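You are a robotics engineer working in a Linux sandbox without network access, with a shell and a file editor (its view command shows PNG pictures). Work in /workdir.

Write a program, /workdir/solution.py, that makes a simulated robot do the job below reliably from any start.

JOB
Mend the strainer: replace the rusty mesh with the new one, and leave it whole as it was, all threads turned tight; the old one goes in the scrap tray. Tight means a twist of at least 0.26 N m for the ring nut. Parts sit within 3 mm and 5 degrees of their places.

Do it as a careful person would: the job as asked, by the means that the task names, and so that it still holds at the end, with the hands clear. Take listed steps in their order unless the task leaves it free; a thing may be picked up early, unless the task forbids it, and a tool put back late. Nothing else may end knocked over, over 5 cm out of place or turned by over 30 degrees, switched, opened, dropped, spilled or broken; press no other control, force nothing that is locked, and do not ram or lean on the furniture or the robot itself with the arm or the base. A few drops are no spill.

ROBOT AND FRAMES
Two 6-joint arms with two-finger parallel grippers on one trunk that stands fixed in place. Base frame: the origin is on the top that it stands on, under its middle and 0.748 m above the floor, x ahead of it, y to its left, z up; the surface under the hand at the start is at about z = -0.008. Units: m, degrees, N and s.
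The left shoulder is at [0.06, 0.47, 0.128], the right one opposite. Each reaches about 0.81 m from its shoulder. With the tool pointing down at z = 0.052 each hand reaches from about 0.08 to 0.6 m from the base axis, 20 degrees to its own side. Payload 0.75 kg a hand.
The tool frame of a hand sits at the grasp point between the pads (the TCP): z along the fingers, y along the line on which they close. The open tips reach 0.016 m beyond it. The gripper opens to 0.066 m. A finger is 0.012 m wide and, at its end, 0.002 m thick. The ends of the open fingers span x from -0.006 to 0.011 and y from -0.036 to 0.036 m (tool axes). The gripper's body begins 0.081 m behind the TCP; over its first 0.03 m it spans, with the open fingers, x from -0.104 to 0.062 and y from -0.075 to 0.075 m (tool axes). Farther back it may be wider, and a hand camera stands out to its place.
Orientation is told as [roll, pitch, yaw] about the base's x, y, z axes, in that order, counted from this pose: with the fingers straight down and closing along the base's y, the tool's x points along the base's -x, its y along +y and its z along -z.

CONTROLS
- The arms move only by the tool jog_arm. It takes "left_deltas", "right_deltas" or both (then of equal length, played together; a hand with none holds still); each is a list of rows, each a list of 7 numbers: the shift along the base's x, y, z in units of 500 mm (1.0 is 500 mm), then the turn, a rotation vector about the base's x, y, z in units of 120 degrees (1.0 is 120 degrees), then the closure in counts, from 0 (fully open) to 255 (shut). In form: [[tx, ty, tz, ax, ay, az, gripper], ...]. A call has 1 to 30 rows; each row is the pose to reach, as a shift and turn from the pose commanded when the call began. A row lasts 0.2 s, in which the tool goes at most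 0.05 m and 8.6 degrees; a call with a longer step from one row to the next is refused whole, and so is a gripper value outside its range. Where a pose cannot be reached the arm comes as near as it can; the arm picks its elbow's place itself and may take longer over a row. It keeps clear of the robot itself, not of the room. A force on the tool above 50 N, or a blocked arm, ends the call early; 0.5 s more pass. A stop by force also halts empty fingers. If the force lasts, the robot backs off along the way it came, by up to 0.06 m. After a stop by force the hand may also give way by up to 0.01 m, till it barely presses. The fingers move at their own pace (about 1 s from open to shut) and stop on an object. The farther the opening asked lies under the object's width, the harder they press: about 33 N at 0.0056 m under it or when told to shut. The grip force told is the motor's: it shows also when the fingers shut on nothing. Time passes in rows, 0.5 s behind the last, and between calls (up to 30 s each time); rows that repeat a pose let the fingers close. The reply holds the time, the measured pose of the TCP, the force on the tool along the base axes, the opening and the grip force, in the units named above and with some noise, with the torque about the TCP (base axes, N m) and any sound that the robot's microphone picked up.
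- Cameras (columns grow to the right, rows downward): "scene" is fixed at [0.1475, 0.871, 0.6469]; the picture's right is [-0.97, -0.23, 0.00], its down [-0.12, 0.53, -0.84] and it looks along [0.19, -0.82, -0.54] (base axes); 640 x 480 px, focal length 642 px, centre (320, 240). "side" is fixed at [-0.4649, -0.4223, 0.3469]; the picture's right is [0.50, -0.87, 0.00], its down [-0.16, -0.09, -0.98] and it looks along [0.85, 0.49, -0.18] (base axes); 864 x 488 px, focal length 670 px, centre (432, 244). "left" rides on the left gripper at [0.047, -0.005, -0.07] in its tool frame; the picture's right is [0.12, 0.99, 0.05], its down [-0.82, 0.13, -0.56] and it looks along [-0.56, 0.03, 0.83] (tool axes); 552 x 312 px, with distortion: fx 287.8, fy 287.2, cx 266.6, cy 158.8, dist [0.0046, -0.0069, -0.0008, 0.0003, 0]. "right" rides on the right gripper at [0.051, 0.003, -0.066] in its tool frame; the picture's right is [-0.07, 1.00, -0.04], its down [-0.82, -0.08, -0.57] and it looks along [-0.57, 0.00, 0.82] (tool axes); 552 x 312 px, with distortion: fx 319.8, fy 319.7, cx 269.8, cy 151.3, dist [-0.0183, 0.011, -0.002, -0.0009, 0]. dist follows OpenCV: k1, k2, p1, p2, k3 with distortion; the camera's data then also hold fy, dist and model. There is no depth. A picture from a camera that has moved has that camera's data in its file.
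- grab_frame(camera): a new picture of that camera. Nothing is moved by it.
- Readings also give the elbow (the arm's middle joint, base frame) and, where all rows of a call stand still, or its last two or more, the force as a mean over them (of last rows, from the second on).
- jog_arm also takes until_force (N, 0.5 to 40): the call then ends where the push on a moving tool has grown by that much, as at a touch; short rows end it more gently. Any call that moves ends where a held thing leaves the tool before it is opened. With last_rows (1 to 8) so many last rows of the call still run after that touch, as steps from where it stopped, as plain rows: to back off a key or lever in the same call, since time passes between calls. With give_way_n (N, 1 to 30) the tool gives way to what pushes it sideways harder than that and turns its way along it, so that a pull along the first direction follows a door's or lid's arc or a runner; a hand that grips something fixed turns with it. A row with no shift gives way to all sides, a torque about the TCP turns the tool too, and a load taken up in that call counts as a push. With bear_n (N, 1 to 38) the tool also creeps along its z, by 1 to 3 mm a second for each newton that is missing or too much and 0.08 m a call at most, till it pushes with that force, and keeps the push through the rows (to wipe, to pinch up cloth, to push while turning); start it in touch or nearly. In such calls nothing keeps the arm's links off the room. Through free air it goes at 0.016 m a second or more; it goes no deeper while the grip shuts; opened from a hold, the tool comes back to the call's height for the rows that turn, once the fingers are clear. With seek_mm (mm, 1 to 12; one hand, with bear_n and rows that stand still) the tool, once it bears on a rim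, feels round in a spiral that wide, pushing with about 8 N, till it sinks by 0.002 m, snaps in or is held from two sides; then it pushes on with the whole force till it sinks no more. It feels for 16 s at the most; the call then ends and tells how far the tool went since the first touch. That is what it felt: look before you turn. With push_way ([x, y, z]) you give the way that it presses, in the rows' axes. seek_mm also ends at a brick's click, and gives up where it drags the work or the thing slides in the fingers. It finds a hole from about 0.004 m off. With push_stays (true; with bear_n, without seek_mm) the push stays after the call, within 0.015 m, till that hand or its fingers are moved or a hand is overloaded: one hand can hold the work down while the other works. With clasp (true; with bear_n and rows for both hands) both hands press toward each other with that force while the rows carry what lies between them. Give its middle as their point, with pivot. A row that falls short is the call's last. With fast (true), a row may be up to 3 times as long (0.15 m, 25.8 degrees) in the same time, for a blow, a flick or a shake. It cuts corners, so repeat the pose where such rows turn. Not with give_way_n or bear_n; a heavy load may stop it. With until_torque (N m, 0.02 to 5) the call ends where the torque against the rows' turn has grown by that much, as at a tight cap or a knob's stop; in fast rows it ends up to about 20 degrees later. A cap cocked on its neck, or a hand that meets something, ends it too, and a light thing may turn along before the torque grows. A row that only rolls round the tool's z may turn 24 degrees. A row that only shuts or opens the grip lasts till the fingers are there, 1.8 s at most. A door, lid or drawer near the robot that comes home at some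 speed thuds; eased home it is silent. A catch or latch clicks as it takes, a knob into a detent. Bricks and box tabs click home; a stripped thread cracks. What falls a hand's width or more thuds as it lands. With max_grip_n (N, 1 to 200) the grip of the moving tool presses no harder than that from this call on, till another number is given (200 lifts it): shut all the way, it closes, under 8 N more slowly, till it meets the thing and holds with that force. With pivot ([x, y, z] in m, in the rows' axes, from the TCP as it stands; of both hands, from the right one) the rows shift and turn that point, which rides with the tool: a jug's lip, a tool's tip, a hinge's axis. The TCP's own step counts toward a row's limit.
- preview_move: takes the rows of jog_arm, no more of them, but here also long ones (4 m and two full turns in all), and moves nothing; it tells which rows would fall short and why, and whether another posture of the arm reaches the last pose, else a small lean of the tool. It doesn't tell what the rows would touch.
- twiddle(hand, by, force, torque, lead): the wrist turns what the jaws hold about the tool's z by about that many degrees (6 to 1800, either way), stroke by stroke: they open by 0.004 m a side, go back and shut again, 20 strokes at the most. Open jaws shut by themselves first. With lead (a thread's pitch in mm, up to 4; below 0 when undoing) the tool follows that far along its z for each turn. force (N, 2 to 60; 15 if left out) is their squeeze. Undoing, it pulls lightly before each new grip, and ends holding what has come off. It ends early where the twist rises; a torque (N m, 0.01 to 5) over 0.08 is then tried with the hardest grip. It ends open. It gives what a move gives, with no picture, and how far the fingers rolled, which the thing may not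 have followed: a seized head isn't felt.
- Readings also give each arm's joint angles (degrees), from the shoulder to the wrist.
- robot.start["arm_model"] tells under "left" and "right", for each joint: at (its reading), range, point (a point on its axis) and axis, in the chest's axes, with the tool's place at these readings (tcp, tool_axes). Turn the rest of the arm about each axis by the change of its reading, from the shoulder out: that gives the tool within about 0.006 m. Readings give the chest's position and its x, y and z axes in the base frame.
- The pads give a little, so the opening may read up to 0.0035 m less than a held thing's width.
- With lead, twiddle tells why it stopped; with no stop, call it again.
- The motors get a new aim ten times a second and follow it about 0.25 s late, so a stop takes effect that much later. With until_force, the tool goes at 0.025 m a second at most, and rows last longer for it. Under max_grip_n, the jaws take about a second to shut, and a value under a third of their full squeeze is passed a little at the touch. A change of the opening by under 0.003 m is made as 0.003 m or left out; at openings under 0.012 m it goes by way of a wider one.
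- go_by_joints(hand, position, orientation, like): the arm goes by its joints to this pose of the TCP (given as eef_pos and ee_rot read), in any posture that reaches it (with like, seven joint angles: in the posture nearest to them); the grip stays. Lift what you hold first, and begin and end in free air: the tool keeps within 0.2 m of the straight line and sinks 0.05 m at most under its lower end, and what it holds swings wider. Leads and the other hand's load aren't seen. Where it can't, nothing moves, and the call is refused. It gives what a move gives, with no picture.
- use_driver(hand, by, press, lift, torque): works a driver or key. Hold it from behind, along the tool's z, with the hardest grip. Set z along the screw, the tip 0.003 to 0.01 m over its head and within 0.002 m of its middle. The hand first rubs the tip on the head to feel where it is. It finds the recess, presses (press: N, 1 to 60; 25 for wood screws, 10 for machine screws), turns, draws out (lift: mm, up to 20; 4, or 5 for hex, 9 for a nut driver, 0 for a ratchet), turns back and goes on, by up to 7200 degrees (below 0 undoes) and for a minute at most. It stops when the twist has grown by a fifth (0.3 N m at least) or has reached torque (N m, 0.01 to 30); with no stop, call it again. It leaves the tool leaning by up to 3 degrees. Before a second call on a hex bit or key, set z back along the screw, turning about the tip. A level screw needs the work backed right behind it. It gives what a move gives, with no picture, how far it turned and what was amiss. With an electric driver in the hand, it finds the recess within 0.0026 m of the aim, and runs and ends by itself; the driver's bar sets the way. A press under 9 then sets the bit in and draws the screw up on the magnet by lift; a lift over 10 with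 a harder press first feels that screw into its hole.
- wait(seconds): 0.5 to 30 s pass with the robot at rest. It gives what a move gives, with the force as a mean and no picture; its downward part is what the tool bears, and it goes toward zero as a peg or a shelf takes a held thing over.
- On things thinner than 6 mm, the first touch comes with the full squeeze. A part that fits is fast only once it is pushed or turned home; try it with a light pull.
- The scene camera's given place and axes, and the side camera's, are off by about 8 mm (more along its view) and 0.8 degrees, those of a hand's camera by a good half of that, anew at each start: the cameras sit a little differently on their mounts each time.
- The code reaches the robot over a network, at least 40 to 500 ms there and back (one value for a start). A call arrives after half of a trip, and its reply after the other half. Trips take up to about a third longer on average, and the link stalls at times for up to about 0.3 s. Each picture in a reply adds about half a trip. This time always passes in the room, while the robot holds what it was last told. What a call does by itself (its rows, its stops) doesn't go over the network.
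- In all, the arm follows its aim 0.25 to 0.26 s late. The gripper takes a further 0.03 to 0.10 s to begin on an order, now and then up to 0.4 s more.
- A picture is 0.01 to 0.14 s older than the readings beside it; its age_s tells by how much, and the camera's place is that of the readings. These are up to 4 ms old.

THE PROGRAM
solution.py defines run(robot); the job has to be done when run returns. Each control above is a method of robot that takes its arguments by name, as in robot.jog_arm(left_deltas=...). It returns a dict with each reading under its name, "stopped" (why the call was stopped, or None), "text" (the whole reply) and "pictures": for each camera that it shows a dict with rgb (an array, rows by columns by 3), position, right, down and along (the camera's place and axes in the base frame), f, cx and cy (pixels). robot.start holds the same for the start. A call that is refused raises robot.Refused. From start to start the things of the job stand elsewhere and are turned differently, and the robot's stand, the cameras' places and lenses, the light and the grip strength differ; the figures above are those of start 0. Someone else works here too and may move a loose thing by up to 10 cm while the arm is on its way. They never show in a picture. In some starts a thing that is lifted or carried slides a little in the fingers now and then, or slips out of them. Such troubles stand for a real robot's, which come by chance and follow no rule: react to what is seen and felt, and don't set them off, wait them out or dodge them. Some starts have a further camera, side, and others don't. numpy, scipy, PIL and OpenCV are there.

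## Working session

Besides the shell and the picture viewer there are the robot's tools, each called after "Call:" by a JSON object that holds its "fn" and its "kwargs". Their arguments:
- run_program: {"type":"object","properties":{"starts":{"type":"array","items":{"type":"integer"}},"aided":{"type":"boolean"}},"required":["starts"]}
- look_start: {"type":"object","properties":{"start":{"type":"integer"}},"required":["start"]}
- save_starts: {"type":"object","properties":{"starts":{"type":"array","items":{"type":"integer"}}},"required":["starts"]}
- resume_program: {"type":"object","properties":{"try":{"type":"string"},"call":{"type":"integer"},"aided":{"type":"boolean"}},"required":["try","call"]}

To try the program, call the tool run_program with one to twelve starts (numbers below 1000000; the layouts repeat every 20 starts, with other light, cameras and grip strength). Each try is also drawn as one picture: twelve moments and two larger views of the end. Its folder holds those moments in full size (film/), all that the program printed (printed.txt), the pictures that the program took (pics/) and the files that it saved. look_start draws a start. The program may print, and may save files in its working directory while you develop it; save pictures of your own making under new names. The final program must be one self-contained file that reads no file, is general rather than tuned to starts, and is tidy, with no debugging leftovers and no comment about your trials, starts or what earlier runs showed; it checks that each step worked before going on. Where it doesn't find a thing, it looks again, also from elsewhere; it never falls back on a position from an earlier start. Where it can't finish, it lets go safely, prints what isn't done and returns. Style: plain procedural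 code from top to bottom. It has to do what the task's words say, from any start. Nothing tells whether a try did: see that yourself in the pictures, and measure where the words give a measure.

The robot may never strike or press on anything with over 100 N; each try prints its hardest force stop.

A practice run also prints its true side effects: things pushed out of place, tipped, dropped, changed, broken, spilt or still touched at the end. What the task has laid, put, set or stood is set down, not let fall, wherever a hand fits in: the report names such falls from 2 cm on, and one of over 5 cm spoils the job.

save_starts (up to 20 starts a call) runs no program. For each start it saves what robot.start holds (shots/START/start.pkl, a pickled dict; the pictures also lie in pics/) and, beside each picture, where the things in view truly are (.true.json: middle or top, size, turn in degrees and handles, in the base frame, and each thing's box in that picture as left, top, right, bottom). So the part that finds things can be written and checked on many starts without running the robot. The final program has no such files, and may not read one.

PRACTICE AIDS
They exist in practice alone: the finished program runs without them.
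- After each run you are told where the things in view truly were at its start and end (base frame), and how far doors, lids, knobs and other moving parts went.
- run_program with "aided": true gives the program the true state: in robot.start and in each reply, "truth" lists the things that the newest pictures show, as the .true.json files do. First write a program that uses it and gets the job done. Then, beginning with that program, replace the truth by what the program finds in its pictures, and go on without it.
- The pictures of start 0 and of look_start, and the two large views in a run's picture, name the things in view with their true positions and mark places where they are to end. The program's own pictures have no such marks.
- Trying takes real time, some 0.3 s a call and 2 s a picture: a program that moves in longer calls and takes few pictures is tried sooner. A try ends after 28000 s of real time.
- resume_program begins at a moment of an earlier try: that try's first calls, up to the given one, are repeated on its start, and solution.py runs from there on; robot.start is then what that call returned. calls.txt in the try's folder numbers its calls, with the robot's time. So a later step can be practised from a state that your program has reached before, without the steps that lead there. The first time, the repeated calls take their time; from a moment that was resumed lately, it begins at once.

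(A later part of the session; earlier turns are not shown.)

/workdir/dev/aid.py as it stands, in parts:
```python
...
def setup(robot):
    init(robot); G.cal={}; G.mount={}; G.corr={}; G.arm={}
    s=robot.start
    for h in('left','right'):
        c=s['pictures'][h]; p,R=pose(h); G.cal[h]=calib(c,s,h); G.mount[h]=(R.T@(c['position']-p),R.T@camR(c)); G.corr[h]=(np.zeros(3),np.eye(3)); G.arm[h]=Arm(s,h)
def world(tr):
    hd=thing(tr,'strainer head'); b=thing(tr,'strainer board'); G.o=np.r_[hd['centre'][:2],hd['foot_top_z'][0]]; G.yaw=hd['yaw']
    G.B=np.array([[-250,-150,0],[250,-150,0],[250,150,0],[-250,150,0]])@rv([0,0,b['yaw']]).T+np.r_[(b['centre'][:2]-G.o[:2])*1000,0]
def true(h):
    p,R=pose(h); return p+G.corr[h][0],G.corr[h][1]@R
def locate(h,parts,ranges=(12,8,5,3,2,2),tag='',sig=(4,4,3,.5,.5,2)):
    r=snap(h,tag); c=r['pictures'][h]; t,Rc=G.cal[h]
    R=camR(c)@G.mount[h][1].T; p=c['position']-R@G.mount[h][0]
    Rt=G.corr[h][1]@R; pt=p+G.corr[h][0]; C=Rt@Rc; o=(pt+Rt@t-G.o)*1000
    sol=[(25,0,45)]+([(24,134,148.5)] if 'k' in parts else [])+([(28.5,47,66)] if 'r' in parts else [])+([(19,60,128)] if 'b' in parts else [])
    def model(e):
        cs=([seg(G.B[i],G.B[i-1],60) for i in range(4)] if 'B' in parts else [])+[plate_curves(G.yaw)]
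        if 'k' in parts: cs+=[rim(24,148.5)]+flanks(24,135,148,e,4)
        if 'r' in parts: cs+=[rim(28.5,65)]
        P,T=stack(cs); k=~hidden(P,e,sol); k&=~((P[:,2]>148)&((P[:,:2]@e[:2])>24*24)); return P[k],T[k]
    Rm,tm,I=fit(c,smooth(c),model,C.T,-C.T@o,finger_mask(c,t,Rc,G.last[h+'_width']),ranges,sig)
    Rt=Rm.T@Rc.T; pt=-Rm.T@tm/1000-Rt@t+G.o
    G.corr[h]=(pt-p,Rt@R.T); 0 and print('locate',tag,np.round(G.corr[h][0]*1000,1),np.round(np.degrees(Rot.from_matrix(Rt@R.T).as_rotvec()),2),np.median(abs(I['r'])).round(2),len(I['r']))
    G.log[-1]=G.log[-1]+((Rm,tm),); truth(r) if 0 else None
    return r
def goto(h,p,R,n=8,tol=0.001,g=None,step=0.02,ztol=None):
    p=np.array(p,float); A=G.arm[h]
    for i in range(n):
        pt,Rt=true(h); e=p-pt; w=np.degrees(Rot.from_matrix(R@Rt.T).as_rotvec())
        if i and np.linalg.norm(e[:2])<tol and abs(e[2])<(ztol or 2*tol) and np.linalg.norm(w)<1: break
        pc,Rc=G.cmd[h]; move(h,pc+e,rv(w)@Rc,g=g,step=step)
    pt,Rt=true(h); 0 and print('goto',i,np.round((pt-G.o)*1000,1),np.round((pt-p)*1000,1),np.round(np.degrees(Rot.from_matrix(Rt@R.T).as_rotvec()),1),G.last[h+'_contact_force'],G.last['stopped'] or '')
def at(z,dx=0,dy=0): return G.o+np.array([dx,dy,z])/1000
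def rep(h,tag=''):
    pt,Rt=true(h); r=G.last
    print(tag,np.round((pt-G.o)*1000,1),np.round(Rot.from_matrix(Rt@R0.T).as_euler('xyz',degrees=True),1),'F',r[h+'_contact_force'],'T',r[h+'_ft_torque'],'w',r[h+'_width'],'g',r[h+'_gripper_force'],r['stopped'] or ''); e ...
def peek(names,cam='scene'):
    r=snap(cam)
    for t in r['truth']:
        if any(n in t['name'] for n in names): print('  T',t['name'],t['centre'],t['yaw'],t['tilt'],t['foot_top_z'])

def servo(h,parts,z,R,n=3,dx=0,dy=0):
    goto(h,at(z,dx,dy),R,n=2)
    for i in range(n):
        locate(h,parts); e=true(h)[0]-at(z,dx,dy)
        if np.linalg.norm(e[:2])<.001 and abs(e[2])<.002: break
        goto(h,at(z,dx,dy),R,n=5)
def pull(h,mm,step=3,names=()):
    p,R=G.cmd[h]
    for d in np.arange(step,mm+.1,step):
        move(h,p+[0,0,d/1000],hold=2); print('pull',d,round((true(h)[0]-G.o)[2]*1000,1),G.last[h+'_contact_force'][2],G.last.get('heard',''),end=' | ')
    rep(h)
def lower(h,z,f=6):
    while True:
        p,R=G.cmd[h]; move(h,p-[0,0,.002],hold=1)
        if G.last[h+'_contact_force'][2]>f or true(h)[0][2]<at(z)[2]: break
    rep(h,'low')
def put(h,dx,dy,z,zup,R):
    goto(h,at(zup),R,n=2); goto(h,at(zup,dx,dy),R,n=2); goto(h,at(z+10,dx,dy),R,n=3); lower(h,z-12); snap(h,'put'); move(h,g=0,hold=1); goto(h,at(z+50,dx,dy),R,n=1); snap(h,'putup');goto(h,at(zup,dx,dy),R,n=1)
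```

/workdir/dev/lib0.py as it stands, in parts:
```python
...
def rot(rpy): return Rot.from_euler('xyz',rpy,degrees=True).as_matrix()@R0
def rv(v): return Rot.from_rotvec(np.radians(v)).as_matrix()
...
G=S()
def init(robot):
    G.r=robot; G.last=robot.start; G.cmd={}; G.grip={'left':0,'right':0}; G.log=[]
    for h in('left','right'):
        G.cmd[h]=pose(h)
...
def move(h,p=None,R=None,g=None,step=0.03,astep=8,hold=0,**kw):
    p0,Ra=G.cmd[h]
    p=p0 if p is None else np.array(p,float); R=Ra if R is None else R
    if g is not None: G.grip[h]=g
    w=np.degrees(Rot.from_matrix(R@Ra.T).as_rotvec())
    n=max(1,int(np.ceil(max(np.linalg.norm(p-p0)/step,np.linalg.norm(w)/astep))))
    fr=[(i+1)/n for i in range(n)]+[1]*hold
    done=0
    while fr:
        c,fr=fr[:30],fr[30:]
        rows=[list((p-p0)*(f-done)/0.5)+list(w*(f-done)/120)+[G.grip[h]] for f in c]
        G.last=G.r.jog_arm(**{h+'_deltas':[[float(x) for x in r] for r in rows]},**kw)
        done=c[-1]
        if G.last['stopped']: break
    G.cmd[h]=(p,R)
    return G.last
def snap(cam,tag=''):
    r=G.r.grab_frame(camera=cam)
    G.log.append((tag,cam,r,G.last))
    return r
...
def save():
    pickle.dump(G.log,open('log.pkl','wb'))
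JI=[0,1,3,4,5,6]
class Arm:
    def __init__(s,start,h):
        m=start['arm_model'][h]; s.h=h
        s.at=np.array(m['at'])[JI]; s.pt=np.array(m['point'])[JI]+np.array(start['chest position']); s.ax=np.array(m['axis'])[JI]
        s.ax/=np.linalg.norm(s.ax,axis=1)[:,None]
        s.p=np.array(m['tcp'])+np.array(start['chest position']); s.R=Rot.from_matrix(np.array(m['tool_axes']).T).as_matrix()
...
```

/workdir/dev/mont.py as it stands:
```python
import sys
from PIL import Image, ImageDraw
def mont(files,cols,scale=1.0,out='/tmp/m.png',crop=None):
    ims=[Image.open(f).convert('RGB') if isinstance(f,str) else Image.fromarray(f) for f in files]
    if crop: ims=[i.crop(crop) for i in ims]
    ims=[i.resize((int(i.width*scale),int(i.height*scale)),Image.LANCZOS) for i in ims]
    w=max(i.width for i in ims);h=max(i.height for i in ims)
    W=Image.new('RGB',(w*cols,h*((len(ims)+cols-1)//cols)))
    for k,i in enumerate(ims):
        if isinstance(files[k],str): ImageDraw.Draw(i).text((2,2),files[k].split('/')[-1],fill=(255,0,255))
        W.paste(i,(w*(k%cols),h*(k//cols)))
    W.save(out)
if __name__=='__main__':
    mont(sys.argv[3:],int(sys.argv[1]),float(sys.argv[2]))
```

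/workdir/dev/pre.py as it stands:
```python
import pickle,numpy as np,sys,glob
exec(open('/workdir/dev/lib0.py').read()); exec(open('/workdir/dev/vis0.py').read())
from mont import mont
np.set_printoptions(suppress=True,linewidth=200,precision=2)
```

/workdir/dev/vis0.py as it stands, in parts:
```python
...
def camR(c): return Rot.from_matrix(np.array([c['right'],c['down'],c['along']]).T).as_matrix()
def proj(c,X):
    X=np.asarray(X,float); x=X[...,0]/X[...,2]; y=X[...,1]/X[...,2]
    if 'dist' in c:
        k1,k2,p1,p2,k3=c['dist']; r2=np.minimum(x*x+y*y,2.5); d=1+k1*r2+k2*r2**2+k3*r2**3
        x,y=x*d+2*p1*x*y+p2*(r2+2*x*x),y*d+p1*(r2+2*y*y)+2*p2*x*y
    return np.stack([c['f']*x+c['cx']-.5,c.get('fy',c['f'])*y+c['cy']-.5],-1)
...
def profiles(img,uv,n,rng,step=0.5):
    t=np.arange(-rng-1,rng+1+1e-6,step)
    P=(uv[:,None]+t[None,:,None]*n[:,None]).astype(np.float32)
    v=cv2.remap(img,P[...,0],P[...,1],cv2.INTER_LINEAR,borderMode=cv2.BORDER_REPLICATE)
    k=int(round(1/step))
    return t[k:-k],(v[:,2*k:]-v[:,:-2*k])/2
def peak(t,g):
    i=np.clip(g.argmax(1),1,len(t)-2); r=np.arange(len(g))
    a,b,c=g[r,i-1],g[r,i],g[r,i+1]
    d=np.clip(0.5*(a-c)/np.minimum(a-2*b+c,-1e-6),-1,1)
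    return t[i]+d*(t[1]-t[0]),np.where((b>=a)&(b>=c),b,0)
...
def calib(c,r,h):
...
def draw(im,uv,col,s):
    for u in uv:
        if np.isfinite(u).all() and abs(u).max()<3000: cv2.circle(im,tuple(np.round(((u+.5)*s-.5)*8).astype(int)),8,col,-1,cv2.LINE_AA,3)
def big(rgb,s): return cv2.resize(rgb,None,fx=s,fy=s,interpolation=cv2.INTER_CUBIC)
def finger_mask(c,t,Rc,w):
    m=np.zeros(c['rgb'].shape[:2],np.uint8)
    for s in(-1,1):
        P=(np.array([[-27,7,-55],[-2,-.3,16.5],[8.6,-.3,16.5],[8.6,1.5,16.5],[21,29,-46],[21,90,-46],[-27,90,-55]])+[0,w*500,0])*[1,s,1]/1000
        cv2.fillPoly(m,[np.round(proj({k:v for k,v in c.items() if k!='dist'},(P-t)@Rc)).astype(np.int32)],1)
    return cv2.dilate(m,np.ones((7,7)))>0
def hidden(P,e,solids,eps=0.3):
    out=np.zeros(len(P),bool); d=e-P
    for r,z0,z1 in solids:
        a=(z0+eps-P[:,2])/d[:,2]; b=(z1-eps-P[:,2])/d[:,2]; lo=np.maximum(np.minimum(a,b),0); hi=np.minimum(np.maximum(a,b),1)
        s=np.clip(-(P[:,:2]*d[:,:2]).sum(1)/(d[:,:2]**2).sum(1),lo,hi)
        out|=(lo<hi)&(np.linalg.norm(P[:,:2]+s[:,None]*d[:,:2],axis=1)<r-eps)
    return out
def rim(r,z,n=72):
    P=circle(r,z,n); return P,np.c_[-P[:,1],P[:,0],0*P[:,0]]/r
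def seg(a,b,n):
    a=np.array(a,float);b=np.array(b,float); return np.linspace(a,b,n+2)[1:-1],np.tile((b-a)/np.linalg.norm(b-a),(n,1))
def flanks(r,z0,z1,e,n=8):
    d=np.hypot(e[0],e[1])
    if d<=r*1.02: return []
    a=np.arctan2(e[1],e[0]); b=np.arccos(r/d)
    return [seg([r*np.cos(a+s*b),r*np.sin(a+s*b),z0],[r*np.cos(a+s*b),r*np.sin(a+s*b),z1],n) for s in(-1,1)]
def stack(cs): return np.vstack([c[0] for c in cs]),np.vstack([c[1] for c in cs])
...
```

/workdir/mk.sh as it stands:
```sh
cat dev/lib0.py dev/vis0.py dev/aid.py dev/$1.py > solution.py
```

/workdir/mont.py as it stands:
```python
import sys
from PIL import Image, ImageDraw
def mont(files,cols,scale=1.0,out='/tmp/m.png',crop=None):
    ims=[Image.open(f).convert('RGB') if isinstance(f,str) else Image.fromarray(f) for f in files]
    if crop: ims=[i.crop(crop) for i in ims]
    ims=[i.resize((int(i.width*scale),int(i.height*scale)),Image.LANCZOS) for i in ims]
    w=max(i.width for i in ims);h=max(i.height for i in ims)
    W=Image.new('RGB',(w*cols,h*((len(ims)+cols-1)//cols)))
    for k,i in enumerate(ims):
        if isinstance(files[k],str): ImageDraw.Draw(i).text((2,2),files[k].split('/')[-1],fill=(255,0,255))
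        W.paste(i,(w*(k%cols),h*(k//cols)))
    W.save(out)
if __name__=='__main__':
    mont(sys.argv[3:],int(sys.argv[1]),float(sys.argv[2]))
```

View /tmp/m.png

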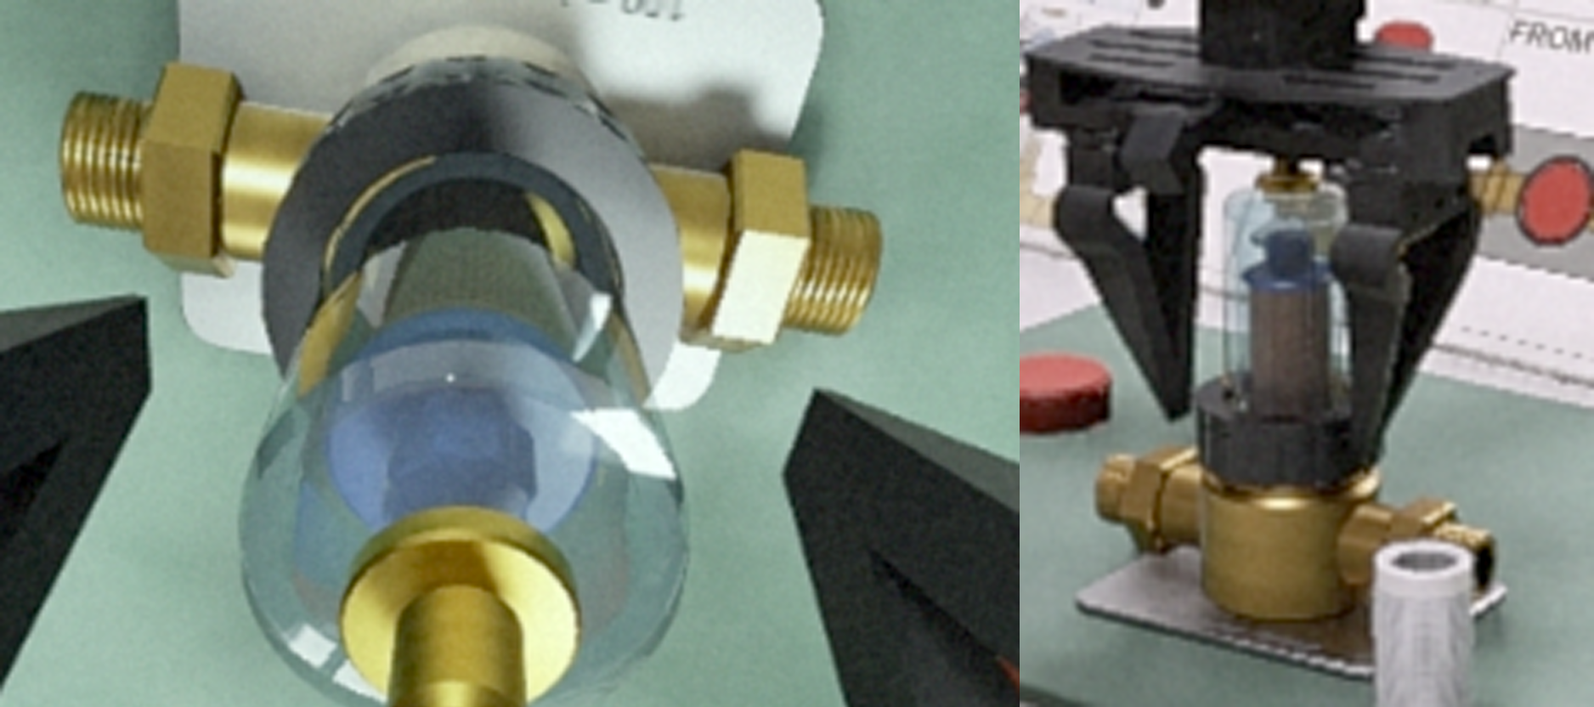

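```bash
cd /workdir; cat > dev/vis1.py <<'E'
GEO=dict(pa=55,pb=40,pt=2.5,pc=8,rb=25,zp=23,rp=11.5,h0=42,h1=53,rh=16,rt=10,xe=66,ro=27.5,zr=66,ri=20.5,rl=28,zl=47.5,rc=9,zc=132,zc0=129,rs=4,zs=144,rk=24,zk=148.5,zk0=134,rk1=22.3,zk1=150,rg=17,zg=126)
SW=[1,2,0]; WS=[2,0,1]
def head_model(e,parts,g=GEO):
    cs=[];names=[]
    def add(n,*c): cs.extend(c); names.extend([n]*sum(len(x[0]) for x in c))
    a,b,c,t=g['pa'],g['pb'],g['pc'],g['pt']
    for s in(-1,1):
        add('plate',seg([c-a,s*b,t],[a-c,s*b,t],20),seg([s*a,c-b,t],[s*a,b-c,t],16))
    P,T=rim(c,t,16); k=(np.abs(P[:,:2])>.1).all(1); P=P[k]; P[:,:2]+=np.sign(P[:,:2])*[a-c,b-c]; add('plate',(P,T[k]))
    add('body',rim(g['rb'],t,40),*flanks(g['rb'],t,40,e,4))
    ex=(e-[0,0,g['zp']])[SW]; px=[]
    for s in(-1,1):
        px=[]
        for n,cc in[('pipe',flanks(g['rp'],s*28,s*g['h0'],ex,4)),('thread',flanks(g['rt'],s*g['h1'],s*g['xe'],ex,4)),('end',[rim(g['rt']-.3,s*g['xe'],24)])]:
            add(n,*[(P[:,WS]+[0,0,g['zp']],T[:,WS]) for P,T in cc])
        an=np.radians(30+60*np.arange(7)); V=np.c_[0*an,g['rh']*np.cos(an),g['zp']+g['rh']*np.sin(an)]
        for i in range(6):
            add('hex',seg(V[i]+[s*g['h0'],0,0],V[i]+[s*g['h1'],0,0],3),*[seg(V[i]+[s*x,0,0],V[i+1]+[s*x,0,0],4) for x in(g['h0'],g['h1'])])
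    sol=[(g['rb'],t,45)]; 
    if 'r' in parts:
        add('ringtop',rim(g['ro'],g['zr'])); add('ringin',rim(g['ri'],g['zr'],48)); add('ringlow',rim(g['rl'],g['zl'],48)); sol+=[(g['ro'],g['zl'],g['zr'])]
    if 'b' in parts:
        add('collar',rim(g['rc'],g['zc'],36)); add('collar0',rim(g['rc'],g['zc0'],36)); add('stem',*flanks(g['rs'],g['zc'],g['zs'],e,5)); add('stemtop',rim(g['rs'],g['zs'],20)); sol+=[(g['rc'],g['zc0'],g['zc']),(g['rs'],g['zc'],g['zs'])]
    if 'k' in parts:
        P,T=rim(g['rk'],g['zk']); k=P[:,:2]@e[:2]<g['rk']**2; add('knob',(P[k],T[k]),*flanks(g['rk'],g['zk0'],g['zk'],e,4)); add('knob0',rim(g['rk'],g['zk0']));  P,T=rim(g['rk1'],g['zk1']); k=P[:,:2]@e[:2]>g['rk']**2; add('knobtop',(P[k],T[k])); sol+=[(g['rk'],g['zk0'],g['zk'])]
    P,T=stack(cs); names=np.array(names)
    hid=hidden(P,e,sol,.15); Px=(P-[0,0,g['zp']])[:,SW]
    hid|=hidden(Px,ex,[(g['rp'],-g['h0'],g['h0']),(g['rt']-.3,-g['xe'],g['xe']),(g['rh']*.93,g['h0'],g['h1']),(g['rh']*.93,-g['h1'],-g['h0'])],.1)&(names!='hex')
    hid|=hidden(Px,ex,[(g['rp'],-g['h0'],g['h0']),(g['rt'],-g['xe'],g['xe']),(g['rh']*.866,g['h0'],g['h1']),(g['rh']*.866,-g['h1'],-g['h0'])],.02)&(names=='hex')
    if 'b' in parts: hid|=hidden(P,e,[(g['rg'],60,g['zg'])])&(P[:,2]<100)
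    return P,T,names,~hid
def logimg(c): return np.log(cv2.GaussianBlur(c['rgb'].astype(np.float32),(0,0),0.8)+50)*150
def edges(c,img,P,T,R,t,mask,rng):
    H,W=img.shape[:2]; Xc=P@R.T+t; uv=proj(c,Xc); d=proj(c,(P+.05*T)@R.T+t)-uv; d/=np.linalg.norm(d,axis=1)[:,None]+1e-12; n=np.c_[d[:,1],-d[:,0]]
    ok=(uv>3).all(1)&(uv<[W-4,H-4]).all(1)&(Xc[:,2]>20)
    if mask is not None: ok[ok]=~mask[uv[ok,1].astype(int),uv[ok,0].astype(int)]
    uv,n,d=uv[ok],n[ok],d[ok]
    g=0
    for s in(-1.2,0,1.2): tt,gg=profiles(img,uv+s*d,n,rng); g=g+gg/3
    return ok,uv,n,tt,np.linalg.norm(g,axis=2)
def track(c,img,model,Rm,tm,mask=None,sig=(4,4,3,.7,.7,2),piv=(0,0,60),search=True):
    piv=np.array(piv,float); sig=np.array(sig,float); x=np.zeros(6)
    def ps(x):
        R=Rm@rv(x[3:]); return R,tm+Rm@(piv+x[:3])-R@piv
    def lin(x,rng):
        R,t=ps(x); P,T=model(-R.T@t); ok,uv,n,tt,g=edges(c,img,P,T,R,t,mask,rng); P=P[ok]; J=[]
        for e in np.eye(6)*1e-2:
            R,t=ps(x+e); J.append(((proj(c,P@R.T+t)-uv)*n).sum(1)*100)
        return P,uv,n,tt,g,np.array(J).T
    if search:
        P,uv,n,tt,g,J=lin(x,40); rs=np.random.default_rng(0); rows=np.arange(len(P))
        s=g/(g+12); s=s-cv2.blur(s,(25,1))
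        X=np.zeros((1,6)); spread=1.
        for N,blur in[(6000,2.5),(3000,1.8),(2000,1.2),(1500,.8)]:
            sb=cv2.GaussianBlur(s,(0,1),sigmaX=2*blur,sigmaY=.01)
            X=X[rs.integers(len(X),size=N)]+rs.normal(size=(N,6))*sig*spread; spread*=.4
            i=np.clip(np.round((X@J.T-tt[0])*2).astype(int),0,len(tt)-1)
            sc=sb[rows,i].mean(1)-.001*((X/sig)**2).sum(1); X=X[np.argsort(-sc)[:N//100]]
        x=X[0]
    for rng in(3,2.5,2,1.5):
        P,uv,n,tt,g,J=lin(x,rng); o,s=peak(tt,g); ok=s>4; d=np.zeros(6); sc=.25*rng
        for k in range(4):
            r=J@d-o; w=ok*s/(s+8)/(1+(r/sc)**2)/sc**2/2
            Hs=J.T@(J*w[:,None])+np.diag(1/sig**2); d=d-np.linalg.solve(Hs,J.T@(w*r)+(x+d)/sig**2)
        x=x+d
    r=np.where(ok,J@d-o,9)
    return (*ps(x),dict(r=r,P=P,uv=uv,n=n,m=uv+o[:,None]*n,s=s,x=x,cov=np.linalg.inv(Hs),q=np.mean(abs(r)<.7)))
E
echo "exec(open('/workdir/dev/vis1.py').read())" >> dev/pre.py
cat > /tmp/a.py <<'E'
exec(open('/workdir/dev/pre.py').read())
L=pickle.load(open('runs/007_start0/log.pkl','rb')); st=pickle.load(open('shots/0/start.pkl','rb'))
h='left'; t,Rc=calib(st['pictures'][h],st,h); Y=rv([0,0,-91])
B=(np.array([[-250,-150,0],[250,-150,0],[250,150,0],[-250,150,0]])@rv([0,0,-95]).T+[312-251,33-28,0])@Y
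V=[]
for i,l in enumerate(L):
    if len(l)>4 and i<24: V.append(dict(i=i,c=l[2]['pictures'][h],R=l[4][0]@Y,t=l[4][1],parts='krb' if i<5 else 'rb',w=l[3][h+'_width']))
for v in V: v['img']=logimg(v['c']); v['mask']=finger_mask(v['c'],t,Rc,v['w'])
g=dict(GEO); free=[k for k in g if k not in('pb','xe','zr','rk','zk1','rg','zg')]
def mk(v):
    def model(e):
        P,T,nm,k=head_model(e,v['parts'],g); return stack([(P[k],T[k])]+([seg(B[i],B[i-1],60) for i in range(4)] if v['i']<3 else []))
    return model
for it in range(8):
    rows=[]
    for j,v in enumerate(V):
        v['R'],v['t'],I=track(v['c'],v['img'],mk(v),v['R'],v['t'],v['mask'],sig=(4,4,5,1,1,2),search=it in(0,2,4)); v['I']=I
        R,tt_=v['R'],v['t']; e=-R.T@tt_; P,T,nm,k=head_model(e,v['parts'],g)
        ok,uv,n,tt,gr=edges(v['c'],v['img'],P[k],T[k],R,tt_,v['mask'],3 if it<4 else 2); o,s=peak(tt,gr); J=np.zeros((len(o),len(free)+6*len(V)))
        for a,f in enumerate(free):
            g2=dict(g); g2[f]+=1e-4; P2=head_model(e,v['parts'],g2)[0]
            if len(P2)==len(P): J[:,a]=((proj(v['c'],P2[k][ok]@R.T+tt_)-uv)*n).sum(1)*1e4
        Pk=P[k][ok]
        for a in range(6):
            d=np.eye(6)[a]*1e-3; J[:,len(free)+6*j+a]=((proj(v['c'],((Pk-[0,0,60])@rv(d[3:]).T+[0,0,60]+d[:3])@R.T+tt_)-uv)*n).sum(1)*1e3
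        rows.append((J[s>4],o[s>4],nm[k][ok][s>4]))
    J=np.vstack([r[0] for r in rows]); o=np.concatenate([r[1] for r in rows]); nm=np.concatenate([r[2] for r in rows]); d=np.zeros(J.shape[1])
    pri=np.r_[np.full(len(free),1.),np.tile([.3,.3,.3,3,3,1],len(V))]
    for k in range(5):
        r=J@d-o; w=1/(1+(r/.6)**2); d-=np.linalg.solve(J.T@(J*w[:,None])+np.diag(pri),J.T@(w*r)+pri*d)
    for a,f in enumerate(free): g[f]=round(float(g[f]+d[a]),2)
print(g); print({n:(int((nm==n).sum()),round(float(np.median(abs(r[nm==n]))),2)) for n in set(map(str,nm))})
ims=[]
for v in V:
    e=-v['R'].T@v['t']; print(v['i'],Y@e,(v['c']['position']-np.array([.251,.028,0]))*1000-Y@e,np.degrees(Rot.from_matrix(Y@v['R'].T@camR(v['c']).T).as_rotvec()),round(v['I']['q'],2),np.sqrt(np.diag(v['I']['cov'])))
    if v['i'] in(0,9,12,19):
        im=big(v['c']['rgb'],2.5); draw(im,v['I']['uv'],(0,255,255),2.5); ims.append(im[:560,330:1130])
mont(ims,2,1)
E
rm -f /tmp/m.png; time python3 /tmp/a.py
```

```text
{'pa': 54.57, 'pb': 40, 'pt': 5.31, 'pc': 9.08, 'rb': 26.77, 'zp': 24.67, 'rp': 12.75, 'h0': 40.57, 'h1': 52.0, 'rh': 16.97, 'rt': 10.42, 'xe': 66, 'ro': 28.39, 'zr': 66, 'ri': 20.51, 'rl': 28.25, 'zl': 46.27, 'rc': 9.23, 'zc': 133.66, 'zc0': 129.62, 'rs': 3.95, 'zs': 145.75, 'rk': 24, 'zk': 146.37, 'zk0': 131.65, 'rk1': 21.8, 'zk1': 150, 'rg': 17, 'zg': 126}
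{'knob0': (120, 0.36), 'hex': (863, 0.63), 'collar': (259, 0.19), 'ringtop': (841, 0.33), 'knobtop': (111, 0.19), 'collar0': (177, 0.39), 'stem': (21, 1.03), 'pipe': (163, 0.17), 'end': (446, 0.28), 'ringin': (479, 0.33), 'ringlow': (236, 0.25), 'stemtop': (131, 0.13), 'body': (192, 0.23), 'thread': (207, 0.22), 'knob': (238, 0.54), 'plate': (376, 0.2)}
0 [-87.2   -4.81 265.14] [ 8.8   7.21 -2.84] [-2.75 -2.7  -0.93] 0.72 [0.04 0.06 0.1  0.03 0.02 0.04]
1 [-44.33  -6.49 253.63] [ 8.33  6.99 -3.03] [-2.45 -2.89 -0.87] 0.62 [0.04 0.06 0.14 0.03 0.03 0.07]
2 [-47.01  -7.45 250.92] [ 8.11  6.95 -2.92] [-2.49 -2.89 -0.95] 0.64 [0.04 0.06 0.13 0.03 0.03 0.08]
3 [-47.08  -6.08 224.64] [ 8.68  7.28 -2.74] [-2.3  -3.13 -1.36] 0.6 [0.04 0.05 0.11 0.04 0.03 0.09]
4 [-45.21  -4.5  225.45] [ 8.61  7.1  -2.85] [-2.36 -3.14 -1.31] 0.59 [0.04 0.05 0.11 0.04 0.03 0.09]
8 [-87.11  -6.81 267.3 ] [ 8.41  8.61 -3.9 ] [-2.67 -2.76 -1.1 ] 0.75 [0.05 0.09 0.23 0.06 0.04 0.1 ]
9 [-42.88  -6.51 242.37] [ 7.18  8.31 -3.17] [-2.44 -2.87 -1.16] 0.68 [0.04 0.06 0.18 0.05 0.03 0.08]
10 [-48.96  -5.52 246.84] [ 7.66  8.32 -3.64] [-2.49 -2.91 -1.13] 0.66 [0.04 0.06 0.19 0.05 0.04 0.08]
11 [-47.82  -5.55 246.19] [ 7.32  8.25 -3.39] [-2.43 -2.86 -1.13] 0.66 [0.04 0.06 0.19 0.05 0.04 0.08]
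12 [-49.82  -5.55 192.65] [ 8.02  8.65 -3.05] [-2.45 -2.91 -1.47] 0.7 [0.03 0.04 0.09 0.04 0.03 0.07]
13 [-50.13  -7.2  193.61] [ 7.83  8.7  -2.91] [-2.43 -2.87 -1.47] 0.66 [0.03 0.04 0.1  0.05 0.03 0.07]
14 [-51.04  -5.37 159.68] [ 8.24  8.57 -2.48] [-2.46 -3.02 -1.7 ] 0.69 [0.03 0.04 0.08 0.06 0.03 0.07]
15 [-51.69  -3.62 165.74] [ 8.29  8.32 -2.94] [-2.47 -3.06 -1.73] 0.67 [0.03 0.04 0.07 0.05 0.03 0.07]
16 [-52.75  -2.11 172.75] [ 8.05  8.51 -2.95] [-2.49 -2.98 -1.69] 0.68 [0.03 0.04 0.07 0.05 0.03 0.07]
17 [-55.16  -0.6  162.36] [ 8.26  8.8  -2.76] [-2.48 -2.97 -1.74] 0.69 [0.03 0.04 0.08 0.06 0.03 0.07]
18 [-55.25   0.61 159.18] [ 8.15  8.49 -2.78] [-2.53 -3.01 -1.81] 0.65 [0.03 0.05 0.08 0.06 0.03 0.08]
19 [-55.64  -0.15 144.08] [ 8.34  8.95 -2.78] [-2.38 -2.93 -1.85] 0.66 [0.04 0.04 0.09 0.07 0.06 0.07]
21 [-55.54   0.28 153.32] [ 8.04  8.82 -2.52] [-2.39 -2.92 -1.81] 0.64 [0.04 0.04 0.08 0.07 0.06 0.07]
22 [-55.46  -0.64 153.28] [ 8.26  8.84 -2.58] [-2.35 -2.97 -1.71] 0.64 [0.04 0.04 0.08 0.07 0.06 0.07]
23 [-57.09   0.67 156.6 ] [ 8.29  8.73 -2.8 ] [-2.43 -2.98 -1.75] 0.65 [0.04 0.04 0.08 0.06 0.06 0.07]
real	0m14.393s
user	0m20.822s
sys	0m0.237s
```

View /tmp/m.png

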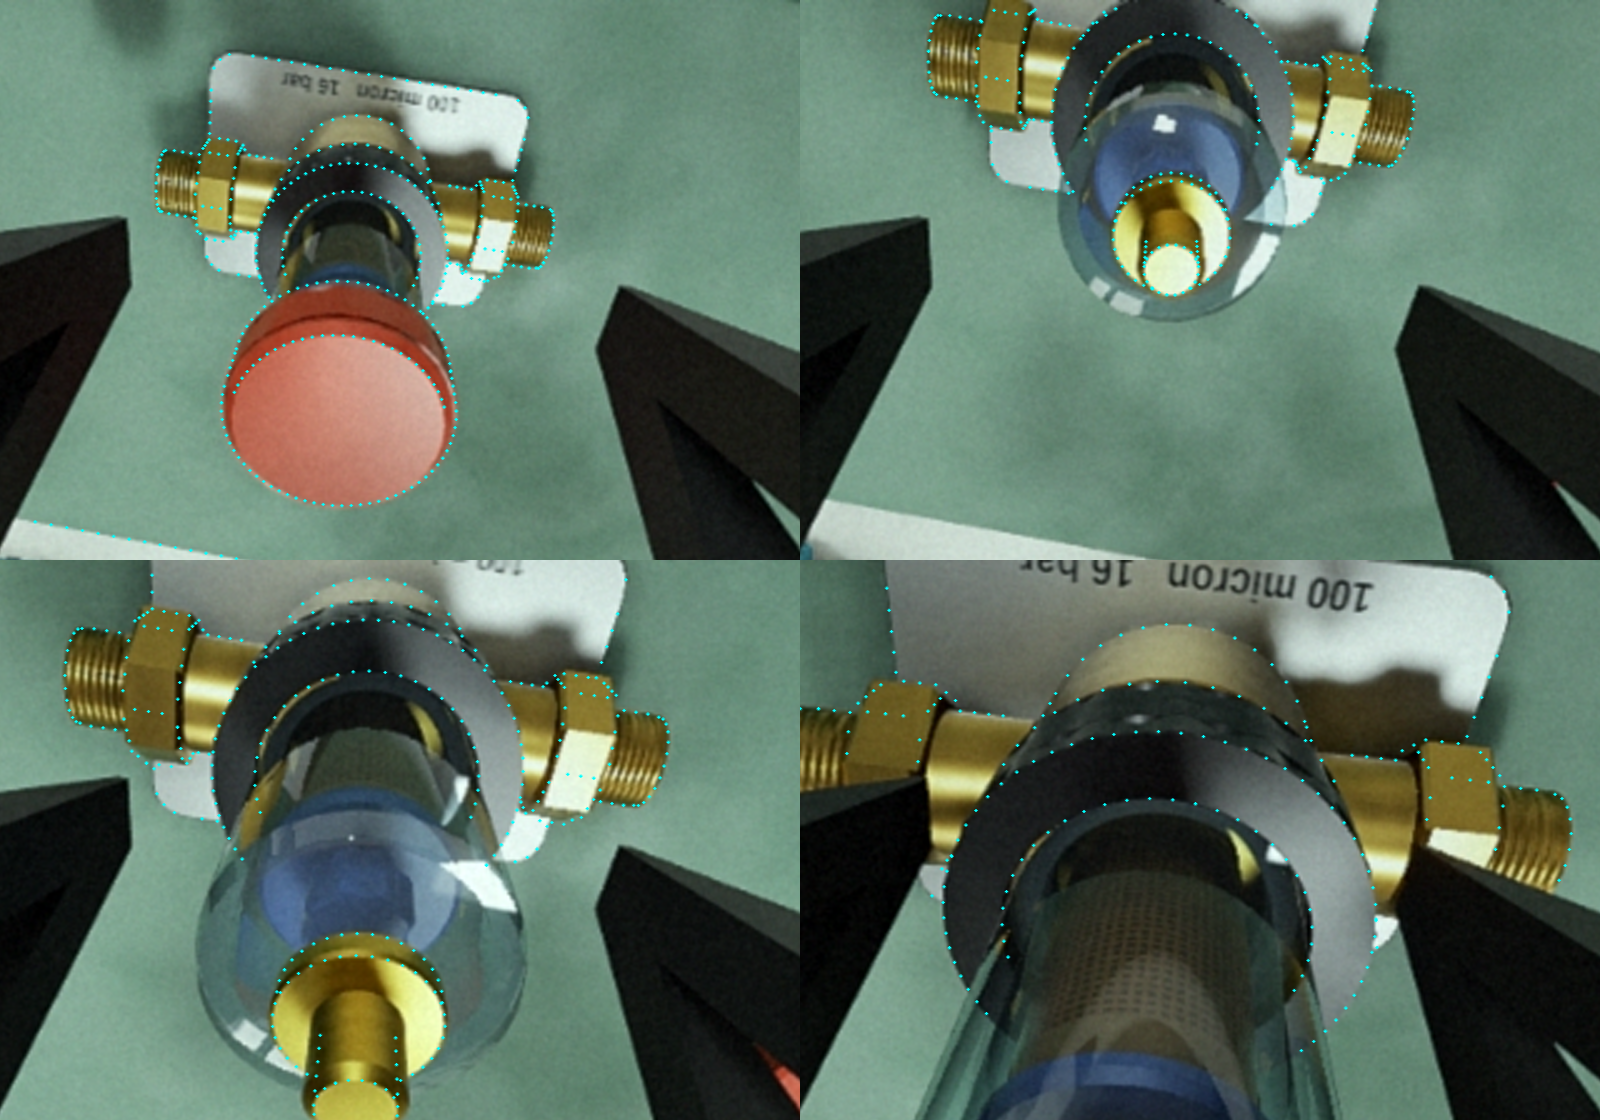

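```bash
cd /workdir; python3 - <<'E'
s=open('dev/vis1.py').read()
s=s.replace(s.split('\n')[0],"GEO={'pa': 54.57, 'pb': 40, 'pt': 5.31, 'pc': 9.08, 'rb': 26.77, 'zp': 24.67, 'rp': 12.75, 'h0': 40.57, 'h1': 52.0, 'rh': 16.97, 'rt': 10.42, 'xe': 66, 'ro': 28.39, 'zr': 66, 'ri': 20.51, 'rl': 28.25, 'zl': 46.27, 'rc': 9.23, 'zc': 133.66, 'zc0': 129.62, 'rs': 3.95, 'zs': 145.75, 'rk': 24, 'zk': 146.37, 'zk0': 131.65, 'rk1': 21.8, 'zk1': 150, 'rg': 17, 'zg': 126}")
s=s.replace("np.radians(30+60*np.arange(7))","np.radians(60*np.arange(7))")
open('dev/vis1.py','w').write(s)
s=open('dev/aid.py').read()
a=s.index('def locate'); b=s.index('def goto')
s=s[:a]+'''def locate(h,parts,tag='',sig=(2.5,2.5,2,.4,.4,1.5),drop=()):
    r=snap(h,tag); c=r['pictures'][h]; t,Rc=G.cal[h]; Y=rv([0,0,G.yaw])
    R=camR(c)@G.mount[h][1].T; p=c['position']-R@G.mount[h][0]
    Rt=G.corr[h][1]@R; pt=p+G.corr[h][0]; C=Y.T@Rt@Rc; o=Y.T@(pt+Rt@t-G.o)*1000
    def model(e):
        P,T,nm,k=head_model(e,parts); k&=~np.isin(nm,drop); return P[k],T[k]
    Rm,tm,I=track(c,logimg(c),model,C.T,-C.T@o,finger_mask(c,t,Rc,G.last[h+'_width']),sig)
    Rt=Y@Rm.T@Rc.T; pt=-Y@Rm.T@tm/1000-Rt@t+G.o
    G.corr[h]=(pt-p,Rt@R.T)
    if tag: print('locate',tag,np.round(G.corr[h][0]*1000,1),np.round(np.degrees(Rot.from_matrix(Rt@R.T).as_rotvec()),2),round(I['q'],2),len(I['r']))
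    G.log[-1]=G.log[-1]+((Rm,tm,parts),)
    return r
'''+s[b:]
s+='''
def roll(h,deg,step=20,**kw):
    p,R=G.cmd[h]; n=int(np.ceil(abs(deg)/step)); ax=-R[:,2]
    G.last=G.r.jog_arm(**{h+'_deltas':[[0,0,0]+[float(x) for x in ax*deg*(i+1)/n/120]+[G.grip[h]] for i in range(n)]},**kw)
    G.cmd[h]=(p,rv(ax*deg)@R); G.moves.append((h,G.cmd[h],G.last))
'''
open('dev/aid.py','w').write(s)
s=open('dev/lib0.py').read()
s=s.replace("G.log=[]","G.log=[]; G.moves=[]").replace("    G.cmd[h]=(p,R)\n    return G.last","    G.cmd[h]=(p,R); G.moves.append((h,G.cmd[h],G.last))\n    return G.last").replace("pickle.dump(G.log,open('log.pkl','wb'))","pickle.dump(G.log,open('log.pkl','wb')); pickle.dump(G.moves,open('moves.pkl','wb'))")
open('dev/lib0.py','w').write(s)
E
echo 'cat dev/lib0.py dev/vis0.py dev/vis1.py dev/aid.py dev/$1.py > solution.py' > mk.sh
cat > dev/e6.py <<'E'
def run(robot):
    try: main(robot)
    finally: save()
def main(robot):
    setup(robot); world(robot.start); h='left'; V=rot([0,0,0])
    move('right',[0.25,-0.25,0.2])
    G.corr[h]=(np.array([-.006,-.0125,.003]),rv([-3,-2.5,-.8]))
    goto(h,at(195,-40),V,n=2); locate(h,'krb','first',sig=(4,4,4,1,1,2))
    servo(h,'krb',175,V,1); servo(h,'krb',152,V,1)
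    move(h,g=255,hold=1); p,R=G.cmd[h]; move(h,p+[0,0,.025],step=.004); rep(h)
    put(h,100,170,18,190,V)
    goto(h,at(175),V,n=2); locate(h,'rb',tag='noknob')
    servo(h,'rb',110,V,1); servo(h,'rb',78,V,2); lower(h,60,5); locate(h,'rb','touch'); rep(h)
    z=(true(h)[0]-G.o)[2]*1000
    goto(h,at(z+2),V,n=6,ztol=.001); rep(h)
    for a in(-90,-90):
        roll(h,a); locate(h,'rb','roll'); rep(h)
    move(h,g=255,hold=1); rep(h,'grip')
    for i in range(8):
        roll(h,5); rep(h,'r')
    peek(['ring','head'],'side')
    roll(h,230); rep(h); peek(['ring','head'],'side')
    for k in range(4):
        move(h,g=0,hold=1); roll(h,-270); move(h,g=255,hold=1); roll(h,270); rep(h); peek(['ring','head'],'side')
    pull(h,12); peek(['ring','head'],'side'); snap(h)
E
sh mk.sh e6
```

```text
(no output)
```

Call:
{"fn": "run_program", "kwargs": {"starts": [0], "aided": true}}

```text
start 0: the program ran to its end; ended at 143 s after 108 calls; force stops 0; side effects: wf nut is still touched; picture: runs/008_start0/film.png
truly, at the start (base frame, m): new mesh middle [0.179, -0.057, 0.028], turned 170.0 degrees; swirl plug middle [0.251, 0.028, 0.104], turned -91.0 degrees; strainer bowl middle [0.251, 0.028, 0.098], turned -91.0 degrees; ring nut middle [0.251, 0.028, 0.057], turned -91.0 degrees; drain knob middle [0.251, 0.028, 0.142], turned -91.0 degrees; rusty mesh middle [0.251, 0.028, 0.074], turned -91.0 degrees; scrap top [0.351, -0.157, 0.004], turned 83.0 degrees; strainer head middle [0.251, 0.028, 0.03], turned -91.0 degrees; strainer board middle [0.312, 0.033, -0.004], turned -95.0 degrees; scrap tray middle [0.351, -0.157, 0.011], turned 83.0 degrees; teal t-shirt middle [0.581, -0.168, 0.024], its own corners (two of the hem, then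 the upper outer ends) [[0.66, -0.171, -0.006], [0.587, -0.172, -0.006], [0.541, -0.065, -0.007], [0.628, -0.249, -0.007]], the middle of its top edge [0.499, -0.137, -0.003], 20% lying open; strainer leaflet middle [0.627, 0.222, 0.125], turned -100.0 degrees
truly, at the end (base frame, m): new mesh middle [0.179, -0.058, 0.028], turned 170.0 degrees; swirl plug middle [0.261, 0.035, 0.104], turned -94.0 degrees; strainer bowl middle [0.261, 0.034, 0.098], turned -93.0 degrees; ring nut middle [0.26, 0.033, 0.07], turned 6.0 degrees; drain knob middle [0.357, 0.198, 0.008], turned -103.0 degrees; rusty mesh middle [0.261, 0.035, 0.074], turned -94.0 degrees; scrap top [0.351, -0.157, 0.004], turned 83.0 degrees; strainer head middle [0.261, 0.035, 0.03], turned -93.0 degrees; strainer board middle [0.312, 0.033, -0.004], turned -95.0 degrees; scrap tray middle [0.351, -0.157, 0.011], turned 83.0 degrees; folded teal t-shirt middle [0.517, -0.446, 0.028], turned 85.0 degrees; teal t-shirt middle [0.581, -0.168, 0.024], its own corners (two of the hem, then the upper outer ends) [[0.66, -0.171, -0.006], [0.587, -0.172, -0.006], [0.541, -0.065, -0.007], [0.628, -0.249, -0.007]], the middle of its top edge [0.499, -0.137, -0.003], 20% lying open; folded teal t-shirt middle [0.516, -0.441, 0.006], turned 84.0 degrees; linen tray middle [0.517, -0.443, -0.002], turned 85.0 degrees; strainer leaflet middle [0.627, 0.222, 0.125], turned -100.0 degrees
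8 -0.56] 0.69 209
 [ 8.4  3.5 76.2] [  -2.5   -1.3 -177.2] F [-2.5, 4.3, -0.1] T [-0.06, 0.0, 0.01] w 0.0657 g 0.1 
grip [ 8.2  3.1 76. ] [  -2.5   -1.1 -177.8] F [-1.5, 1.6, 0.2] T [0.05, 0.05, 0.09] w 0.053 g 32.4 
r [ 8.2  3.4 76.2] [  -2.7   -1.  -173.8] F [-1.8, 6.2, 0.9] T [-0.56, -0.1, -0.03] w 0.0527 g 33.0 
r [ 8.2  3.9 76.2] [  -2.9   -0.9 -168.8] F [-2.0, 8.9, 4.7] T [-0.41, -0.09, -0.11] w 0.0527 g 32.9 
r [ 8.1  4.1 76.3] [  -3.    -0.6 -163.9] F [-3.1, 8.4, 2.7] T [-0.34, -0.05, -0.12] w 0.0527 g 32.3 
r [ 7.7  4.2 76.3] [  -3.2   -0.5 -158.6] F [-3.4, 8.0, 1.6] T [-0.29, -0.12, -0.13] w 0.0527 g 32.7 
r [ 7.6  3.7 76.2] [  -3.1   -0.3 -154.1] F [-4.3, 9.1, 4.6] T [-0.24, -0.11, -0.13] w 0.0527 g 32.3 
r [ 7.2  3.7 76.3] [  -3.1   -0.2 -149.1] F [-3.8, 7.5, 3.5] T [-0.29, -0.18, -0.08] w 0.0527 g 32.1 
r [ 7.   3.6 76.3] [  -3.2   -0.2 -144.2] F [-3.5, 4.4, 7.1] T [0.01, -0.04, -0.18] w 0.0527 g 32.0 
r [ 6.8  3.4 76.3] [  -3.2    0.  -139. ] F [-4.5, 8.8, 11.2] T [-0.05, 0.01, -0.19] w 0.0527 g 32.0 
  T ring nut [0.25, 0.029, 0.057] -54.0 0 [0.047, 0.067]
  T strainer head [0.25, 0.029, 0.03] -90.0 0 [0.0, 0.06]
 [ 9.1  1.3 77.1] [-0.8 -1.6 91.2] F [1.0, -0.3, 0.2] T [-0.19, 0.16, -0.03] w 0.0521 g 30.6 
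  T ring nut [0.26, 0.041, 0.059] 177.0 0 [0.049, 0.068]
  T strainer head [0.26, 0.041, 0.031] -91.0 0 [0.0, 0.061]
 [10.5  7.2 76.5] [-0.4 -2.6 92.1] F [-1.4, 9.1, 2.9] T [0.05, 0.54, -0.02] w 0.0542 g 33.1 
  T ring nut [0.261, 0.032, 0.059] -74.0 1 [0.049, 0.069]
  T strainer head [0.261, 0.032, 0.031] -92.0 1 [0.0, 0.061]
 [10.2  6.3 74.4] [-0.3 -2.6 91.6] F [-1.3, 10.0, 0.6] T [-0.2, 0.42, -0.01] w 0.0558 g 32.5 
  T ring nut [0.261, 0.034, 0.061] -174.0 1 [0.051, 0.071]
  T strainer head [0.261, 0.034, 0.031] -93.0 1 [0.0, 0.062]
 [10.1  6.7 75.5] [-0.3 -2.5 91.7] F [-1.8, 9.5, 0.4] T [-0.18, 0.48, -0.02] w 0.0558 g 32.3 
  T ring nut [0.261, 0.034, 0.062] 96.0 1 [0.052, 0.072]
  T strainer head [0.261, 0.034, 0.031] -93.0 1 [0.0, 0.061]
 [10.5  6.7 75.1] [-0.5 -2.5 91.8] F [-4.2, 10.2, 2.5] T [-0.01, 0.01, -0.03] w 0.0558 g 32.3 
  T ring nut [0.261, 0.034, 0.063] 6.0 2 [0.053, 0.074]
  T strainer head [0.261, 0.035, 0.03] -93.0 0 [0.0, 0.06]
pull 3.0 75.9 -1.5  | pull 6.0 77.3 -0.7  | pull 9.0 80.7 -2.2  | pull 12.0 81.8 -1.7  |  [ 9.7  5.1 81.8] [-0.2 -2.8 91.9] F [-0.9, 4.7, -1.7] T [-0.06, -0.04, 0.0] w 0.0558 g 32.2 
  T ring nut [0.26, 0.033, 0.07] 6.0 2 [0.059, 0.08]
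  T strainer head [0.261, 0.035, 0.03] -93.0 0 [0.0, 0.06]
```

```bash
cd /workdir; cat $(ls -d runs/* | tail -1)/printed.txt | head -20
```

```text
locate first [ -7.1 -12.2   0.2] [-2.84 -3.03 -1.24] 0.75 420
 [ -0.6   1.9 172. ] [ 0.3 -0.1 -0.3] F [-1.4, 3.3, -2.7] T [-0.12, -0.02, 0.0] w 0.0468 g 32.3 
   >> heard: pop
low [101.8 168.2  19.7] [ 0.2 -0.1 -0.2] F [-4.0, 3.8, 7.3] T [-0.08, 0.15, -0.09] w 0.0456 g 29.1 
locate noknob [ -5.1 -14.1   0.7] [-2.04 -3.01 -1.06] 0.64 305
low [ 0.3 -2.9 67.5] [-0.4 -0.2  0.1] F [-0.1, -1.8, 5.2] T [0.08, -0.02, -0.04] w 0.0657 g 0.1 
locate touch [ -5.6 -13.1  -0.4] [-2.62 -3.23 -1.84] 0.62 188
 [-0.1 -2.9 67.6] [-0.5 -0.3  0. ] F [-0.1, -1.8, 5.2] T [0.08, -0.02, -0.04] w 0.0657 g 0.1 
 [-0.9  0.9 66.9] [0.4 0.1 0.1] F [-3.0, -3.5, 2.9] T [0.23, -0.38, 0.03] w 0.0657 g 0.1 
locate roll [ -5.  -14.2  -0.2] [-2.47 -2.74 -1.05] 0.57 121
 [ 4.8  1.4 74.7] [ -2.    0.6 -87.8] F [-4.1, 3.3, -0.7] T [-0.08, -0.07, 0.06] w 0.066 g 1.0 
locate roll [ -4.5 -14.7  -0.7] [-2.13 -2.58 -0.56] 0.69 209
 [ 8.4  3.5 76.2] [  -2.5   -1.3 -177.2] F [-2.5, 4.3, -0.1] T [-0.06, 0.0, 0.01] w 0.0657 g 0.1 
grip [ 8.2  3.1 76. ] [  -2.5   -1.1 -177.8] F [-1.5, 1.6, 0.2] T [0.05, 0.05, 0.09] w 0.053 g 32.4 
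r [ 8.2  3.4 76.2] [  -2.7   -1.  -173.8] F [-1.8, 6.2, 0.9] T [-0.56, -0.1, -0.03] w 0.0527 g 33.0 
r [ 8.2  3.9 76.2] [  -2.9   -0.9 -168.8] F [-2.0, 8.9, 4.7] T [-0.41, -0.09, -0.11] w 0.0527 g 32.9 
r [ 8.1  4.1 76.3] [  -3.    -0.6 -163.9] F [-3.1, 8.4, 2.7] T [-0.34, -0.05, -0.12] w 0.0527 g 32.3 
r [ 7.7  4.2 76.3] [  -3.2   -0.5 -158.6] F [-3.4, 8.0, 1.6] T [-0.29, -0.12, -0.13] w 0.0527 g 32.7 
r [ 7.6  3.7 76.2] [  -3.1   -0.3 -154.1] F [-4.3, 9.1, 4.6] T [-0.24, -0.11, -0.13] w 0.0527 g 32.3 
r [ 7.2  3.7 76.3] [  -3.1   -0.2 -149.1] F [-3.8, 7.5, 3.5] T [-0.29, -0.18, -0.08] w 0.0527 g 32.1 
```

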